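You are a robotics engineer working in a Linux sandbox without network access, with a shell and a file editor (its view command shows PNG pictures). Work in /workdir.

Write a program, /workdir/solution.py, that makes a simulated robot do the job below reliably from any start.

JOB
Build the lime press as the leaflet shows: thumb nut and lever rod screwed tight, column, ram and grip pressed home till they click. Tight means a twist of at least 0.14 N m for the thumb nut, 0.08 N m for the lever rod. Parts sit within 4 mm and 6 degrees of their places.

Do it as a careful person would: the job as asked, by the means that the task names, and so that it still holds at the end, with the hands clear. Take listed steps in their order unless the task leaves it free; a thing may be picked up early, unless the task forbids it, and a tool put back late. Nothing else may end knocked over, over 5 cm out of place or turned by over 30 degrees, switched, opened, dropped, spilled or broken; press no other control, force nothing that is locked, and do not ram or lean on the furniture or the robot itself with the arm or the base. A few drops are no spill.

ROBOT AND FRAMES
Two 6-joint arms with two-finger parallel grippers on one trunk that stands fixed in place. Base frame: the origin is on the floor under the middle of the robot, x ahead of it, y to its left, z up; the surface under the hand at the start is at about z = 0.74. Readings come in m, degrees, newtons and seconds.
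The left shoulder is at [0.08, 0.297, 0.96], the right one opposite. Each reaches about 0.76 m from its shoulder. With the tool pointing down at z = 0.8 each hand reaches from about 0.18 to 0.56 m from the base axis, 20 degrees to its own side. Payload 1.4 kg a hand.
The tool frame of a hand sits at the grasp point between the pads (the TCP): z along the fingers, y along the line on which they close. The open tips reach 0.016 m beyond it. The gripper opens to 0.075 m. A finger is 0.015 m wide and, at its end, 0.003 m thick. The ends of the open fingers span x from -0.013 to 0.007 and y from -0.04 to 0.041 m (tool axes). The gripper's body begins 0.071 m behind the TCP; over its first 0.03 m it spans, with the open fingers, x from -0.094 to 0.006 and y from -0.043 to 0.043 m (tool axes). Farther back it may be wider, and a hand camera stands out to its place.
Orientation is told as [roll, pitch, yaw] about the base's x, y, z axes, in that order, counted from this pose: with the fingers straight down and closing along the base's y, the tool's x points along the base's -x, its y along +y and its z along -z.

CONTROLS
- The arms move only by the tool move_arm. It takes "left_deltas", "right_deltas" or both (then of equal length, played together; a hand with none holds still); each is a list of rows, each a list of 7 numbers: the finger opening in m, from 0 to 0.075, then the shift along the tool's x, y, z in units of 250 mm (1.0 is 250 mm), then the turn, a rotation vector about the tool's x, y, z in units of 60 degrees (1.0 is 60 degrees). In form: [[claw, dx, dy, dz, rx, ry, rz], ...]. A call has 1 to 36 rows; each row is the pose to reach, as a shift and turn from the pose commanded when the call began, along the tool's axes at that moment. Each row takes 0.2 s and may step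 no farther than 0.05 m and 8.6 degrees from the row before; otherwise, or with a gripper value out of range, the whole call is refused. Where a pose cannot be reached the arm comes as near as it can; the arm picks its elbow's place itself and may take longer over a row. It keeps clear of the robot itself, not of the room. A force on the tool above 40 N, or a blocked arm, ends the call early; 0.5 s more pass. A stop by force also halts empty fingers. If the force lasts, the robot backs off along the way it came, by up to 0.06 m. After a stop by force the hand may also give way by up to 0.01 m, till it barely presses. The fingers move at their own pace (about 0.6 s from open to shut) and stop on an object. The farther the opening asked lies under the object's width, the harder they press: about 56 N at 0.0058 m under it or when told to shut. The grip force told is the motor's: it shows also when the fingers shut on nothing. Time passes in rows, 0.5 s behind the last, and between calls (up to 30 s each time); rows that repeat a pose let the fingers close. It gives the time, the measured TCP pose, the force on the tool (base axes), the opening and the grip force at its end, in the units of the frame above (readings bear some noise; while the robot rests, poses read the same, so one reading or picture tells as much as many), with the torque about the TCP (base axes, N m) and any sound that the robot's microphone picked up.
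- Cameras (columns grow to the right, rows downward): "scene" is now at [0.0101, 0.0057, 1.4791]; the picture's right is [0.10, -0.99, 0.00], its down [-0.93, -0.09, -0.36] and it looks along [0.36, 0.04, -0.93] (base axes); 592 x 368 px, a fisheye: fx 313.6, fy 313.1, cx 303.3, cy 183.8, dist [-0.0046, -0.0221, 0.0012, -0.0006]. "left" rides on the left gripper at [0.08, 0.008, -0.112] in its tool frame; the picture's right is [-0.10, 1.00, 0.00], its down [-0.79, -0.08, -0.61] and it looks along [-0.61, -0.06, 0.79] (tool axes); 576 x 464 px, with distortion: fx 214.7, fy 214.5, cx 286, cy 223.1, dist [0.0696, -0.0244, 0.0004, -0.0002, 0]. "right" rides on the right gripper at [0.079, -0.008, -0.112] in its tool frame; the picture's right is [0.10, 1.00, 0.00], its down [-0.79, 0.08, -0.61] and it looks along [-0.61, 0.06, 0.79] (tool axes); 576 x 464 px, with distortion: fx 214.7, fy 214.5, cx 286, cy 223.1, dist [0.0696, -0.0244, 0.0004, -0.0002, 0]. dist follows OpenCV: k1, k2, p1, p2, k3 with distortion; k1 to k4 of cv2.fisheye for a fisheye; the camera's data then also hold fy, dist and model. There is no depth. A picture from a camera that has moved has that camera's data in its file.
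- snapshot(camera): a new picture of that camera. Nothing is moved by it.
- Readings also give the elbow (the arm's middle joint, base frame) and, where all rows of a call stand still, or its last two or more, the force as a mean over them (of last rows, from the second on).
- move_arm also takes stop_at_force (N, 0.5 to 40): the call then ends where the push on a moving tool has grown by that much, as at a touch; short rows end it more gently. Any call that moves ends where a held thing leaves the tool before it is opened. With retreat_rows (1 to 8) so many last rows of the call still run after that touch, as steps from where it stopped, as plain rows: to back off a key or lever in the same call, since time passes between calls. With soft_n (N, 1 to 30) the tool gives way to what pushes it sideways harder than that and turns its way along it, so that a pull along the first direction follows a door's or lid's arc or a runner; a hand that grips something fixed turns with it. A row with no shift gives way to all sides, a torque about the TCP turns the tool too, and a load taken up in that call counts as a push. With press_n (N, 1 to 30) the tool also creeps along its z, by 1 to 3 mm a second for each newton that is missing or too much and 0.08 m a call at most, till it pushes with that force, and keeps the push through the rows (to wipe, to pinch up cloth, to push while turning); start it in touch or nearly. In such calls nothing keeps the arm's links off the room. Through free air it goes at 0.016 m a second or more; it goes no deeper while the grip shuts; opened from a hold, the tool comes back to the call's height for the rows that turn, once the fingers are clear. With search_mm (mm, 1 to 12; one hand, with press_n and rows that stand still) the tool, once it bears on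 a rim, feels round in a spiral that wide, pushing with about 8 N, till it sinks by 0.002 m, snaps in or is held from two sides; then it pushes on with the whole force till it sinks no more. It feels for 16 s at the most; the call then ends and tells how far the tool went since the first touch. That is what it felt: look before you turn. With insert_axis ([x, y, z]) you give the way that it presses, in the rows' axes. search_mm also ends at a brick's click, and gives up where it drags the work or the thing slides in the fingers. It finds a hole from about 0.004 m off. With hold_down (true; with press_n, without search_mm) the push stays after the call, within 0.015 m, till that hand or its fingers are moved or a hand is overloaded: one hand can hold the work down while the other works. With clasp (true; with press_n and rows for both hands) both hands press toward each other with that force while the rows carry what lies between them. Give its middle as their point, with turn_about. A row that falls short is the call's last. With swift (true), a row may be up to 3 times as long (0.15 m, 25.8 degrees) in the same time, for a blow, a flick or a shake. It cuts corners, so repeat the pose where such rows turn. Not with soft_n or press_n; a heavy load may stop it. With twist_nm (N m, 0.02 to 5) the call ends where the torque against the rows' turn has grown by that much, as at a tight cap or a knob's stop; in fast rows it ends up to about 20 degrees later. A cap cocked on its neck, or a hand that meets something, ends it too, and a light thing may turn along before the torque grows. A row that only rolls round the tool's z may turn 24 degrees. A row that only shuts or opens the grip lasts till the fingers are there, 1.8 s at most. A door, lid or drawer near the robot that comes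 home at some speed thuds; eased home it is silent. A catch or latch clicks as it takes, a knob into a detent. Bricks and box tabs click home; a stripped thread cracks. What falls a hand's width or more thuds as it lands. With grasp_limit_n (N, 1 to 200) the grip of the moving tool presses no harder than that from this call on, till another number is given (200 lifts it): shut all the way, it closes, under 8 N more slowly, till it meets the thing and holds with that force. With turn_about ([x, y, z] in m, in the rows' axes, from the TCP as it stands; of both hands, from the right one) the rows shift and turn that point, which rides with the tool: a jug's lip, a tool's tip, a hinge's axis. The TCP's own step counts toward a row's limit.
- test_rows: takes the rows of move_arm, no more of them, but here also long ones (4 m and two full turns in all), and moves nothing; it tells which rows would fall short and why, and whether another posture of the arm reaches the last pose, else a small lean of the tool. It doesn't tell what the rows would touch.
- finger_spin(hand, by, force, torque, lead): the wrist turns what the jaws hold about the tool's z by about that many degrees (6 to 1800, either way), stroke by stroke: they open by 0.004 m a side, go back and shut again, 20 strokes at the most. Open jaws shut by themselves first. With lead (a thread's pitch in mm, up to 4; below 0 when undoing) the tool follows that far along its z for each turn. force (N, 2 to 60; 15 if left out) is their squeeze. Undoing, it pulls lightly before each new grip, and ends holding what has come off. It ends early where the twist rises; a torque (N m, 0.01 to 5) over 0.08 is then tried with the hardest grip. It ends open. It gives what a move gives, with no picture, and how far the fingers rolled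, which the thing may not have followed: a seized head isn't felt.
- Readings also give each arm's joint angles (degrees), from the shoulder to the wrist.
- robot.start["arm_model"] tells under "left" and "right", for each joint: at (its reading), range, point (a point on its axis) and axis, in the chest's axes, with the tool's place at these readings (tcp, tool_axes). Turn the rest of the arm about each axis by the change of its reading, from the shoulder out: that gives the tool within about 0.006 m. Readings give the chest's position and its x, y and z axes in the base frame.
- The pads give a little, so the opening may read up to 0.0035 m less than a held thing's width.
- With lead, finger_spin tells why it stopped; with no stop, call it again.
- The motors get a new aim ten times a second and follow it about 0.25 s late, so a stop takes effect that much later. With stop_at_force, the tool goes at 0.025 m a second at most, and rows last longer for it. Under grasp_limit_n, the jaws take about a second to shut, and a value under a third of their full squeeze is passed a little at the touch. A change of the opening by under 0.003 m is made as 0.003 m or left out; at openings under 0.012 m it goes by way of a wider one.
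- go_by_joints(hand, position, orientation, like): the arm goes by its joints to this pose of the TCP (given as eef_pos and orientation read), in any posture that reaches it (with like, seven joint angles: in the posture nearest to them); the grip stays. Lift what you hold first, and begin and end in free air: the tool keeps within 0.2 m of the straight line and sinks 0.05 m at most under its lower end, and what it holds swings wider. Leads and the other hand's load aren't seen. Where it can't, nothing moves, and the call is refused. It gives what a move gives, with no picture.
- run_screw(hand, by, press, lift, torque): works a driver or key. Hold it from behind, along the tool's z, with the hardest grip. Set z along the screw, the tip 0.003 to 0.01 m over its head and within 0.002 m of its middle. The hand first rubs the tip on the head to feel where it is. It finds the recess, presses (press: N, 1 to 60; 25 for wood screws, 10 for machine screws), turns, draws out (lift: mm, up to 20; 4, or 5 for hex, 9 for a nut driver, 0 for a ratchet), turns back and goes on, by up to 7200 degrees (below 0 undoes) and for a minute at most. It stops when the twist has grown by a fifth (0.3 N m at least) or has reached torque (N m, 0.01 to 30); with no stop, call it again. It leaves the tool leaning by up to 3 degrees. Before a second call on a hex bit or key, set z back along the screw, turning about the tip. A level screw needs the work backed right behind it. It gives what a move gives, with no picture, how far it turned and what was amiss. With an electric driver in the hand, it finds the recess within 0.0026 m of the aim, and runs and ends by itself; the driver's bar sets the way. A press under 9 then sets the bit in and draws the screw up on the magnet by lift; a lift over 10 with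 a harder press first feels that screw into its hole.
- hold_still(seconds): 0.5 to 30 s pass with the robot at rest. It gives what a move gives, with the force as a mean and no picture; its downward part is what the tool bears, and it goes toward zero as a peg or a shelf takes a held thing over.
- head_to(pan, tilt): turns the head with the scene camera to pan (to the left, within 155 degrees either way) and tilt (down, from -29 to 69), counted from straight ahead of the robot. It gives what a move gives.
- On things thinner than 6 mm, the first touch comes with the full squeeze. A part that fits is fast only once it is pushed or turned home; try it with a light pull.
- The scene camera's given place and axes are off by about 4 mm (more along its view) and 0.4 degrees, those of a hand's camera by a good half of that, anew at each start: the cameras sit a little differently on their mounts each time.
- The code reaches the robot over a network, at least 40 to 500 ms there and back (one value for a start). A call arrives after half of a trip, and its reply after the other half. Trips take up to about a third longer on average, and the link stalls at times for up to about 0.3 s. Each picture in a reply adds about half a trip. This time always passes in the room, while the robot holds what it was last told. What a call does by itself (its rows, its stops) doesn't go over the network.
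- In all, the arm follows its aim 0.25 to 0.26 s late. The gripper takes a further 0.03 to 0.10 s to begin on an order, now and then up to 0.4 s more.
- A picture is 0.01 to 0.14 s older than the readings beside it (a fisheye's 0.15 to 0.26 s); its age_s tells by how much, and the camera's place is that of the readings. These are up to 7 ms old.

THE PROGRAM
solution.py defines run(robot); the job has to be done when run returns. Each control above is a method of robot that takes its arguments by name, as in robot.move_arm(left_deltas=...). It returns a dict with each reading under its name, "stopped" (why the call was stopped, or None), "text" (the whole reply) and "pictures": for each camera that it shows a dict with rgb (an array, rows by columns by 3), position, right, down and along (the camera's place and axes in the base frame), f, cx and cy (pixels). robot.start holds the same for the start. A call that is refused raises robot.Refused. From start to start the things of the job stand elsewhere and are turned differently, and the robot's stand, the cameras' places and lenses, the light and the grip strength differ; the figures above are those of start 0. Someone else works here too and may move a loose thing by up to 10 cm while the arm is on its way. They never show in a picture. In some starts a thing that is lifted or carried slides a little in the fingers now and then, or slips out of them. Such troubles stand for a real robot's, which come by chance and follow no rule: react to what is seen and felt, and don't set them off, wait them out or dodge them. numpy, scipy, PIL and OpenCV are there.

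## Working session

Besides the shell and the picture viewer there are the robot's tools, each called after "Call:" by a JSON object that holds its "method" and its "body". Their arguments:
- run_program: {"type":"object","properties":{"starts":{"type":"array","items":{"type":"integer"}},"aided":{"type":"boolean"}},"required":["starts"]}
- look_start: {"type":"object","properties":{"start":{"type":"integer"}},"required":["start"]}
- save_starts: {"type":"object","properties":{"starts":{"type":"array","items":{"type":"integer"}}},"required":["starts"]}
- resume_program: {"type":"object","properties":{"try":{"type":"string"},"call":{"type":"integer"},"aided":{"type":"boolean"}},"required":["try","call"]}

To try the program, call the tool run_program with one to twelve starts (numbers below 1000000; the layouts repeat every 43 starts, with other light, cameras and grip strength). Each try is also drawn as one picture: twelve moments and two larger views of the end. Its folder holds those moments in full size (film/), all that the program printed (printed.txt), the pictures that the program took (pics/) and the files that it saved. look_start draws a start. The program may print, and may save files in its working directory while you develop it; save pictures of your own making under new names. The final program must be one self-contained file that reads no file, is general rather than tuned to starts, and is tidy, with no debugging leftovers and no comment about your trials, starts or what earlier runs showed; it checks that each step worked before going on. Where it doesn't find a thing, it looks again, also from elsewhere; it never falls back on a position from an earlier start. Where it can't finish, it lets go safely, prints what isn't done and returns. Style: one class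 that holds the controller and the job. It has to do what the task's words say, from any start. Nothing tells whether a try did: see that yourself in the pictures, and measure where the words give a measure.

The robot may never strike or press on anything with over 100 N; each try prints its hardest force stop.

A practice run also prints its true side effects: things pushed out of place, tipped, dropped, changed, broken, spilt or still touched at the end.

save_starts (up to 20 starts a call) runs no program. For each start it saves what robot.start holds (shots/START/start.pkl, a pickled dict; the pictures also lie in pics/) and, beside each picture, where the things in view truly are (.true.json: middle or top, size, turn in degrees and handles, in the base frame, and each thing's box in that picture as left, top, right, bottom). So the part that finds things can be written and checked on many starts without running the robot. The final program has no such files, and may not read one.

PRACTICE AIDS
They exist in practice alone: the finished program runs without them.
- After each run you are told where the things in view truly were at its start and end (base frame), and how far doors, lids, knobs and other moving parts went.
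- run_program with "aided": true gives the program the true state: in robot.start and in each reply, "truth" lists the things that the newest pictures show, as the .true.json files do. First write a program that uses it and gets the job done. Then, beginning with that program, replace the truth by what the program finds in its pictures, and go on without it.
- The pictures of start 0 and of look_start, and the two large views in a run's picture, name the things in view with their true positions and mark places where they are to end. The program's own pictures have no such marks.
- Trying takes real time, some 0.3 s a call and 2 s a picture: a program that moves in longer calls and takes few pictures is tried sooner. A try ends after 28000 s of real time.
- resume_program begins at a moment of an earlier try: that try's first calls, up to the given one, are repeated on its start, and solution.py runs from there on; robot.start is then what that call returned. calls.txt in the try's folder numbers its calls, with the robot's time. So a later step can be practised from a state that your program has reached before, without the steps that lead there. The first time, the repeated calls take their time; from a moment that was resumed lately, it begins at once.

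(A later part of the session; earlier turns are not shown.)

```bash
cd /workdir && ls && wc -l src/*.py && cat dev/build.sh && cat dev/x13.py && cat dev/x14.py
```

```text
__pycache__
bak
dev
pics
runs
shots
solution.py
src
start0
tmp
  181 src/a_geo.py
  251 src/b_shapes.py
  295 src/c_vision.py
  464 src/d_job.py
  157 src/e_find.py
  490 src/e_job.py
 1838 total
#!/bin/bash
# build.sh experiment.py [state.pkl]
cd /workdir; cat src/[a-z]_*.py dev/devbot.py > solution.py
if [ -n "$2" ]; then n=$(basename $2 .pkl | sed 's/.*_//'); echo "BLOB='$(base64 -w0 $2)'; CALL=$n" >> solution.py; else echo "BLOB=None" >> solution.py; fi
cat $1 >> solution.py; python3 -m py_compile solution.py
def run(robot):
    s = begin(robot)
    try: s.build()
    except Exception: log(traceback.format_exc()); print('FAILED', s.built[-1:])
    s.overview(); log('END', s.reply['time_s'], {n: s.true_off(n) for n in PARTS})
def run(robot):
    s = PressBuilder(robot); rng = np.random.default_rng(1); out = []
    for arm in s.arms.values(): arm.calibration = np.zeros(21)
    while len(out) < 700:
        arm = s.arms[HANDS[rng.integers(2)]]
        T = tool_pose((rng.uniform(.17, .3), rng.uniform(-.45, .45), rng.uniform(.755, .83)), rng.uniform(-180, 180) * DEG, rng.uniform(-35, 60) * DEG)
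        q = s.solve(arm, np.array([shifted(T, 0.08 * UP), T]))
        if leeway(q).min() < 4 * DEG: continue
        w = rng.choice([0.04, 0.075]); c, r = s.balls(arm, q, w); g = (distance(TRUNK.solids, c) - r)
        if not 0.0 < g[1].min() < 0.05: continue
        here = s.read_tool(arm.side); high = shifted(T, (0.05, 0, 0.16))
        rows = [[float(w), *(untwist(inv(here) @ P) / np.repeat([0.25, 60 * DEG], 3)).tolist()] for P in (high, T)]
        try: text = robot.test_rows(**{arm.side + '_deltas': rows})['text']
        except robot.Refused as e: text = 'refused ' + str(e)
        out.append((arm.side, T, q[1], w, g[1], text))
    pickle.dump(out, open('tests.pkl', 'wb'))
```

```bash
cd /workdir && cat src/a_geo.py src/b_shapes.py
```

```text
"""Builds the lime press with two soft arms, guided by the head and hand cameras.

Poses are 4 x 4 matrices in metres; shapes are written in millimetres. A part's
origin is the middle of its underside, and its x points from the cup to the column.
"""
import contextlib
import functools
import itertools
import re
from types import SimpleNamespace as Record

import cv2
import numpy as np
from scipy.linalg import block_diag
from scipy.ndimage import binary_fill_holes, gaussian_filter1d, maximum_filter1d, uniform_filter1d
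from scipy.spatial import ConvexHull, cKDTree
from scipy.spatial.transform import Rotation

MM = 0.001
DEG = np.pi / 180
TABLE = 0.74
UP = np.array([0.0, 0.0, 1.0])
HANDS = ("left", "right")


# ------------------------------------------------------------------ poses

def rotation(v):
    """Matrix of a rotation vector."""
    return cv2.Rodrigues(np.array(v, float))[0]


def pose(xyz=(0, 0, 0), rot=None):
    T = np.eye(4)
    T[:3, 3] = xyz
    if rot is not None:
        T[:3, :3] = rot
    return T


def upright(x, y, z, yaw=0.0):
    return pose((x, y, z), rotation((0, 0, yaw)))


def twist(v):
    return pose(v[:3], rotation(v[3:]))


def untwist(T):
    return np.r_[T[:3, 3], Rotation.from_matrix(T[:3, :3]).as_rotvec()]


def inv(T):
    return pose(-T[:3, :3].T @ T[:3, 3], T[:3, :3].T)


def apply(T, points):
    return np.asarray(points) @ T[:3, :3].T + T[:3, 3]


def shifted(T, step):
    return pose(T[:3, 3] + step, T[:3, :3])


def adjoint(T):
    """Carries a twist from the frame of T into the frame that T is given in."""
    R = T[:3, :3]
    return np.block([[R, np.cross(T[:3, 3], R.T).T], [np.zeros((3, 3)), R]])


def yaw_of(T):
    return np.arctan2(T[1, 0] - T[0, 1], T[0, 0] + T[1, 1])


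def tilt_of(T):
    return np.arccos(np.clip(T[2, 2], -1, 1))


def level(T):
    return upright(*T[:3, 3], yaw_of(T))


def wrap(angle, period=2 * np.pi):
    return (angle + period / 2) % period - period / 2


def norm(v):
    return np.linalg.norm(v, axis=-1)


def spread(mm, deg):
    """Covariance of a twist from its standard deviations."""
    return np.diag(np.r_[np.ones(3) * mm * MM, np.ones(3) * deg * DEG] ** 2)


def carried(cov, T):
    """A covariance of twists of the frame T, in the frame that T is given in."""
    return adjoint(T) @ cov @ adjoint(T).T


def nudged(T, frame, step):
    """A pose moved along with a twist of another frame."""
    return twist(untwist(frame @ twist(step) @ inv(frame) @ T))


def tool_pose(point, azimuth, pitch):
    """The tool at a point, leaning by pitch from straight down toward azimuth."""
    return pose(point, rotation((0, 0, azimuth)) @ rotation((0, np.pi - pitch, 0)))


# ------------------------------------------------------------------ the arm

AXES = (2, 1, 1, 1, 0, 2)
LINKS = np.array([(20, 0, 0), (0, 0, 264), (-60, 0, 245), (0, 0, 74), (0, 0, 0), (44, 0, 166.3)]) * MM
LOW = np.array([-145, -88, 2, -88, -88, -118]) * DEG
HIGH = np.array([145, 118, 175, 88, 88, 118]) * DEG
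STIFFNESS = np.array([80.0, 80, 80, 10, 10, 10])
MASSES = np.array([0.0, 1.2, 1.0, 0.5, 0.4, 0.6])


def chain(q):
    """Frames of the six joints and of the tool, seen from the shoulder; q may hold many postures."""
    q = np.asarray(q)
    frames = np.zeros(q.shape[:-1] + (7, 4, 4))
    T = np.eye(4)
    for j, axis in enumerate(AXES):
        a, b = (axis + 1) % 3, (axis + 2) % 3
        turn = np.zeros(q.shape[:-1] + (4, 4)) + np.eye(4)
        turn[..., a, a] = turn[..., b, b] = np.cos(q[..., j])
        turn[..., b, a] = np.sin(q[..., j])
        turn[..., a, b] = -turn[..., b, a]
        frames[..., j, :, :] = T = T @ turn
        T = T @ pose(LINKS[j])
    frames[..., 6, :, :] = T
    return frames


def joint_axes(frames):
    return np.stack([frames[..., j, :3, axis] for j, axis in enumerate(AXES)], -2)


def jacobian(q):
    frames = chain(q)
    axes = joint_axes(frames)
    return np.vstack([np.cross(axes, frames[6, :3, 3] - frames[:6, :3, 3]).T, axes.T])


def weight_torque(q):
    """What the arm's own weight does to each joint."""
    frames = chain(q)
    points = frames[..., :3, 3]
    middles = (points[..., :6, :] + points[..., 1:, :]) / 2
    beyond = np.triu(np.ones((6, 6))) * MASSES
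    lever = beyond @ middles - beyond.sum(1)[:, None] * points[..., :6, :]
    return (np.cross(lever, -9.81 * UP) * joint_axes(frames)).sum(-1)


def posture(T):
    """Joint angles (elbow up) for tool poses seen from the shoulder; NaN where out of reach."""
    R = T[..., :3, :3]
    wrist = T[..., :3, 3] - R @ LINKS[5]
    swing = np.arctan2(wrist[..., 1], wrist[..., 0])
    c, s = np.cos(swing)[..., None], np.sin(swing)[..., None]
    out, across = c * R[..., 0, :] + s * R[..., 1, :], c * R[..., 1, :] - s * R[..., 0, :]
    lean = np.pi + np.arctan2(-out[..., 2], -R[..., 2, 2])
    x = norm(wrist[..., :2]) - LINKS[0, 0] - LINKS[3, 2] * np.sin(lean)
    z = wrist[..., 2] - LINKS[3, 2] * np.cos(lean)
    upper, fore = norm(LINKS[1]), norm(LINKS[2])
    cosine = (x * x + z * z - upper ** 2 - fore ** 2) / (2 * upper * fore)
    bend = np.arccos(np.where(np.abs(cosine) <= 1, cosine, np.nan))
    shoulder = np.arctan2(x, z) - np.arctan2(fore * np.sin(bend), upper + fore * np.cos(bend))
    elbow = bend - np.arctan2(LINKS[2, 0], LINKS[2, 2])
    return np.stack([swing, shoulder, elbow, lean - shoulder - elbow,
                     -np.arcsin(np.clip(across[..., 2], -1, 1)), np.arctan2(across[..., 0], across[..., 1])], -1)


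def leeway(q):
    """Angle left to the nearest joint end, a stretched elbow or a wrist over the shoulder."""
    room = np.minimum(q - LOW, HIGH - q).min(-1)
    wrist = norm(chain(np.nan_to_num(q))[..., 5, :2, 3])
    return np.nan_to_num(np.minimum(np.minimum(room, q[..., 2] - 24 * DEG), (wrist - 0.07) * 5), nan=-1)


# ------------------------------------------------------------------ shapes
# An edge is sampled as rows of point and direction. A solid is a box or a cone:
# (is round, x, y, half length, half width, bottom, top, narrowing per height).

def line(a, b):
    a, b = np.array(a, float), np.array(b, float)
    count = max(2, int(norm(b - a) / 2) - 1)
    steps = np.arange(1, count + 1)[:, None] / (count + 1)
    return np.hstack([a + steps * (b - a), np.tile((b - a) / norm(b - a), (count, 1))])


def circle(r, z, x=0, y=0, first=0, last=360):
    count = max(4, int((last - first) * DEG * r / 2))
    a = (first + (last - first) * (np.arange(count) + 0.5) / count) * DEG
    return np.stack([x + r * np.cos(a), y + r * np.sin(a), z + 0 * a, -np.sin(a), np.cos(a), 0 * a], 1)


def rectangle(hx, hy, z, x=0, y=0, r=0):
    edges = [line((x + s * (hx - r), y + s * hy, z), (x - s * (hx - r), y + s * hy, z)) for s in (1, -1)]
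    edges += [line((x + s * hx, y - s * (hy - r), z), (x + s * hx, y + s * (hy - r), z)) for s in (1, -1)]
    if r:
        edges += [circle(r, z, x + a * (hx - r), y + b * (hy - r), 90 * k, 90 * k + 90)
                  for k, (a, b) in enumerate(((1, 1), (-1, 1), (-1, -1), (1, -1)))]
    return np.vstack(edges)


def square(half, z, x=0, y=0):
    return rectangle(half, half, z, x, y)


def corners(half, z0, z1, x=0, top=None):
    top = top or half
    return np.vstack([line((x + a * half, b * half, z0), (x + a * top, b * top, z1))
                      for a in (-1, 1) for b in (-1, 1)])


def box(hx, hy, z0, z1, x=0, y=0, taper=0):
    return (0, x, y, hx, hy, z0, z1, taper / (z1 - z0))


def cone(r0, r1, z0, z1, x=0, y=0):
    return (1, x, y, r0, r0, z0, z1, (r0 - r1) / (z1 - z0))


def turned(*profile):
    """Cones along a profile of (radius, height)."""
    return [cone(r0, r1, z0, z1) for (r0, z0), (r1, z1) in zip(profile, profile[1:]) if z1 > z0]


def shape(solids, edges=(), fillet=None):
    """A fillet is (centre line, radius) of a rounded upper edge, which shows only as an outline."""
    solids = np.array(solids, float) * [1, MM, MM, MM, MM, MM, MM, 1]
    low = np.c_[solids[:, 1:3] - solids[:, 3:5], solids[:, 5]].min(0)
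    high = np.c_[solids[:, 1:3] + solids[:, 3:5], solids[:, 6]].max(0)
    return Record(solids=solids, edges=np.vstack([np.zeros((0, 6)), *edges]) * [MM, MM, MM, 1, 1, 1], fillet=fillet,
                  middle=(low + high) / 2, size=high - low, skin=skin(solids), hulls=[skin([s]) for s in solids])


def skin(solids):
    """Points on the surface of solids."""
    points = []
    for is_round, x, y, hx, hy, z0, z1, taper in solids:
        for z in np.linspace(z0, z1, 2 + int((z1 - z0) / 0.02)):
            less = taper * (z - z0)
            count = 8 + 8 * int(max(hx, hy) / 0.016)
            a = np.arange(count) * 2 * np.pi / count
            ring = np.c_[np.cos(a), np.sin(a)]
            ring = ring if is_round else ring / np.abs(ring).max(1)[:, None]
            points.append(np.c_[ring * (hx - less, hy - less) + (x, y), np.full(count, z)])
    return np.vstack(points)


def distance(solids, points):
    """Distance of points from the nearest solid, negative inside."""
    is_round, x, y, hx, hy, z0, z1, taper = solids.T
    dx, dy, z = np.abs(points[..., :1] - x), np.abs(points[..., 1:2] - y), points[..., 2:]
    less = taper * (np.clip(z, z0, z1) - z0)
    a = np.where(is_round, np.hypot(dx, dy), dx) - hx + less
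    b = np.where(is_round, -1, dy - hy + less)
    c = np.maximum(z0 - z, z - z1)
    outside = np.sqrt(np.maximum(a, 0) ** 2 + np.maximum(b, 0) ** 2 + np.maximum(c, 0) ** 2)
    return (outside + np.minimum(np.maximum(np.maximum(a, b), c), 0)).min(-1)


def hidden(solids, points, eye, grow=-0.25 * MM):
    """Which points have a solid between them and the eye."""
    ray = eye - points + 1e-12
    result = np.zeros(len(points), bool)
    for is_round, x, y, hx, hy, z0, z1, taper in solids:
        a, b = (z0 - grow - points[:, 2]) / ray[:, 2], (z1 + grow - points[:, 2]) / ray[:, 2]
        enter, leave = np.maximum(np.minimum(a, b), 0), np.minimum(np.maximum(a, b), 1)
        px, py = points[:, 0] - x, points[:, 1] - y
        less, rate = taper * (points[:, 2] - z0) - grow, taper * ray[:, 2]
        if is_round:
            r = hx - less
            A = ray[:, 0] ** 2 + ray[:, 1] ** 2 - rate ** 2 + 1e-15
            B = px * ray[:, 0] + py * ray[:, 1] + r * rate
            t = np.array([enter, leave, np.clip(-B / A, enter, np.maximum(enter, leave))])
            result |= (enter < leave) & (((A * t + 2 * B) * t + px ** 2 + py ** 2 - r ** 2).min(0) < 0)
            continue
        for p, d, half in ((px, ray[:, 0], hx), (-px, -ray[:, 0], hx), (py, ray[:, 1], hy), (-py, -ray[:, 1], hy)):
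            t = (half - less - p) / (d + rate)
            leave = np.where(d + rate > 0, np.minimum(leave, t), leave)
            enter = np.where(d + rate < 0, np.maximum(enter, t), enter)
        result |= enter < leave
    return result


def contours(form, eye):
    """The edges of a shape and its outlines from this eye, without those that it hides itself."""
    edges = [form.edges]
    for is_round, x, y, r, _, z0, z1, taper in form.solids:
        cosine = (r - taper * (eye[2] - z0)) / (np.hypot(eye[0] - x, eye[1] - y) + 1e-9)
        if is_round and abs(cosine) < 1 and z1 - z0 > 2.5 * MM:
            for a in np.arctan2(eye[1] - y, eye[0] - x) + np.array([-1, 1]) * np.arccos(cosine):
                ends = [((x + radius * np.cos(a)) / MM, (y + radius * np.sin(a)) / MM, z / MM)
                        for radius, z in ((r, z0), (r - taper * (z1 - z0), z1))]
                edges.append(line(*ends) * [MM, MM, MM, 1, 1, 1])
    if form.fillet:
        middle, along = form.fillet[0][:, :3] * MM, form.fillet[0][:, 3:]
        normal = np.cross(along, eye - middle)
        normal *= np.sign(normal[:, 2:]) / norm(normal)[:, None]
        outward = (normal * np.cross(along, UP)).sum(1) > 0
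        edges.append(np.hstack([middle + form.fillet[1] * MM * normal, along])[outward])
    edges = np.vstack(edges)
    return edges[~hidden(form.solids, edges[:, :3], eye)]


def resting_poses(form, symmetry):
    """The ways in which a shape can lie on the table over the origin, upright first."""
    centre = form.skin.mean(0)
    faces = ConvexHull(form.skin - centre).equations
    stable = faces[(-faces[:, 3:] * faces[:, :3] @ faces[:, :3].T + faces[:, 3]).max(1) < 0.3 * MM]
    downs = [-UP]
    for down in stable[np.argsort(-stable[:, 3]), :3]:
        down = down if symmetry else np.array([norm(down[:2]), 0, down[2]])
        if all(norm(down - other if symmetry == 1 else down[2:] - other[2:]) > 0.35 for other in downs):
            downs.append(down)
    poses = []
    for down in downs:
        T = pose(rot=Rotation.align_vectors([-UP], [down])[0].as_matrix())
        poses.append(shifted(T, [*-apply(T, form.middle)[:2], TABLE - apply(T, form.skin)[:, 2].min()]))
    return poses


SHAPES = {
    "base": shape(
        [box(59, 63, 0, 19), box(83, 39, 0, 19), box(77, 57, 0, 19), box(18.5, 18.5, 20, 47.2, 50, taper=2.7),
         cone(28.4, 28.4, 20, 26.2, -25)],
        [square(18.5, 20, 50), square(15.8, 47.6, 50), square(9.6, 47.3, 50), corners(18.5, 20, 47.6, 50, 15.8),
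         circle(28.4, 26.2, -25), circle(25, 26.2, -25), circle(28.4, 20, -25)],
        fillet=(rectangle(80.9, 60.9, 16.5, r=22.5), 3.5)),
    "holder": shape(
        [box(105, 34, 0, 14), box(14.8, 14.8, 14, 54, -72), cone(22, 22, 14, 36, -6),
         cone(9.7, 9.7, 14, 40, 48), cone(9.7, 9.7, 14, 36, 88)],
        [rectangle(108, 36, 14, r=8), rectangle(108, 36, 0, r=8), square(14.8, 54, -72), square(14.8, 14, -72),
         corners(14.8, 14, 54, -72), circle(22, 14, -6), circle(9.7, 40, 48), circle(9.7, 14, 48),
         circle(9.7, 36, 88), circle(9.7, 14, 88)]),
    "leaflet": shape([box(1, 212, 0, 302), box(30, 212, 30, 302, 30)]),
    "column": shape(
        [box(9, 9, 0, 184), box(13, 13, 72, 80), cone(4, 4, 184, 198)],
        [corners(9, 2, 72), corners(9, 80, 182), square(9, 1), square(13, 72), square(13, 80), corners(13, 72, 80),
         square(9, 183), circle(3.3, 198)]),
    "cup": shape(
        turned((24, 0), (25.7, 54)),
        [circle(25.7, 53.9), circle(24, 0.1)]),
    "ring arm": shape(
        [box(16, 16, 0, 34), box(15, 11, 0, 9, -30), cone(33, 33, 0, 9, -75)],
        [square(16, 34), square(16, 0), square(9.5, 34), corners(16, 0, 34), circle(26.6, 9, -75)]
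        + [circle(33, z, -75, 0, 20, 340) for z in (0, 9)]
        + [line((-44, y, z), (-16, y, z)) for y in (-11, 11) for z in (0, 9)]),
    "funnel": shape(
        turned((4.8, 0), (4.8, 7.2), (25, 17.1), (25, 28), (28.1, 28), (28.1, 40)),
        [circle(27.5, 40), circle(28.1, 28), circle(25, 17.1), circle(4.8, 0)]),
    "strainer": shape(
        turned((25, 0), (25, 5.5), (28.4, 5.5), (28.4, 17), (11.5, 17), (3, 25)),
        [circle(28, 17), circle(28.4, 5.5), circle(25, 0)]),
    "dome": shape(
        turned((22.8, 0), (23.2, 10), (22.4, 18), (18.6, 24), (13.5, 28.5), (9.4, 28.5), (9.4, 40)),
        [circle(22.8, 0), circle(9.3, 40), circle(6.4, 40), circle(9.4, 28.6)]),
    "sleeve": shape(
        [box(13, 13, 0, 38)],
        [square(13, 38), square(13, 0), square(10, 38), corners(13, 0, 38)]),
    "gear head": shape(
        [box(15.7, 15.7, 0, 32), box(30, 12.7, 2.3, 31, -45), cone(14, 14, 0, 32, -75),
         box(12, 12, 2.7, 10.2, -40, -26), cone(11, 11, 10.2, 30, -40, -26)],
        [square(15.7, 32), square(15.7, 0), square(9.3, 32), corners(15.7, 0, 32), circle(5, 31, -75),
         circle(11, 30, -40, -26), circle(4.5, 29, -40, -26), square(12, 2.7, -40, -26), square(12, 10.2, -40, -26)]
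        + [circle(14, z, -75, 0, 65, 295) for z in (0, 32)]
        + [line((-69, y, z), (-16, y, z)) for y in (-12.7, 12.7) for z in (2.3, 31)]),
    "nut": shape(
        turned((9.1, 0), (9.1, 3.6), (13.5, 3.6), (13.5, 14.8), (11.1, 17.4)),
        [circle(9.1, 0), circle(13.5, 3.6), circle(13.5, 14.8), circle(11.1, 17.4)]),
    "ram": shape(
        turned((4.9, 0), (4.9, 72.2), (8.9, 72.2), (8.9, 83.8), (6.9, 86)),
        [circle(8.9, 72.2), circle(8.9, 83.8), circle(6.9, 86), circle(3.6, 0)]),
    "rod": shape(
        turned((4, 0), (4, 26), (8, 26), (8, 56), (4.8, 56), (4.8, 96), (3.2, 98)),
        [circle(8, 26), circle(8, 56), circle(3.2, 98), circle(3.2, 0)]),
    "grip": shape(
        turned((10.7, 0), (12.3, 49.2), (6.9, 53.9)),
        [circle(10.3, 0), circle(6.9, 53.9)]),
}

# A finger in slices across the tool's z: (z, least x, thickness); its flat side lies at x = 6.
FINGER = np.array([(16, -5, 3.5), (8, -10, 5.2), (0, -17, 6.5), (-10, -26.4, 8.5), (-20, -36, 12.8),
                   (-30, -49, 16.9), (-38, -62, 21), (-45, -110, 25), (-58, -110, 25)]) * MM
HAND_BOXES = np.array([[(-96, -44, -100), (6, 44, -64)], [(-75, -31, -195), (-13, 31, -100)]]) * MM


def finger_outline(opening):
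    """The fingertips as the hand's own camera sees them, in the tool frame."""
    edges = []
    for side in (-1, 1):
        y = side * opening / 2 / MM
        outer = [(6, y + side * thick, z) for z, _, thick in FINGER[:6] / MM]
        inner = [(least, y + side * max(0, -z) * 0.075, z) for z, least, _ in FINGER[:5] / MM]
        edges += [line(a, b) for path in (outer, inner) for a, b in zip(path, path[1:])]
        edges.append(line((6, y, 17.9), (6, y + 3 * side, 17.9)))
    return shape([box(31, 31, -195, -100, -44)], edges)


def finger_slices(opening):
    """Corner points of both fingers, by finger and slice."""
    return np.array([[[(x, side * (opening / 2 + t), z) for x in (least, 6 * MM) for t in (0, thick)]
                      for z, least, thick in FINGER] for side in (-1, 1)])


@functools.lru_cache(None)
def hand_balls(opening):
    """The hand as balls (x, y, z, radius) in the tool frame."""
    balls = []
    for side, z in itertools.product((-1, 1), np.r_[15, 10, 5, 0, -6, -12, -19, -26, -33, -40, -51] * MM):
        least, thick = (np.interp(-z, -FINGER[:, 0], FINGER[:, k]) for k in (1, 2))
        r = min(thick / 2, 7 * MM)
        for x in np.linspace(least + r, 6 * MM - r, 2 + int(-least / (r + 8 * MM))):
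            balls += [(x, side * (opening / 2 + y), z, r) for y in {r, thick - r}]
    for x, y in itertools.product(np.linspace(-79, -9, 5), np.linspace(-27, 27, 4)):
        balls.append((x * MM, y * MM, -0.081, 0.019))
    balls += [(-0.044, 0, z, 0.034) for z in (-0.11, -0.14, -0.17)]
    balls += [(x, 0, -0.12, 0.008) for x in np.arange(0, 0.07, 0.012)] + [(0.088, 0, -0.12, 0.022)]
    return np.array(balls)


def is_pinched(form, T, opening):
    """Whether a shape at this pose in the tool frame still lies against the pads."""
    pad = [(x, opening / 2, z) for z in np.arange(-20, 19, 2) * MM
           for x in np.arange(np.interp(-z, -FINGER[:, 0], FINGER[:, 1]), 6.1 * MM, 2 * MM)]
    return distance(form.solids, apply(inv(T), pad)).min() < 2.5 * MM
```

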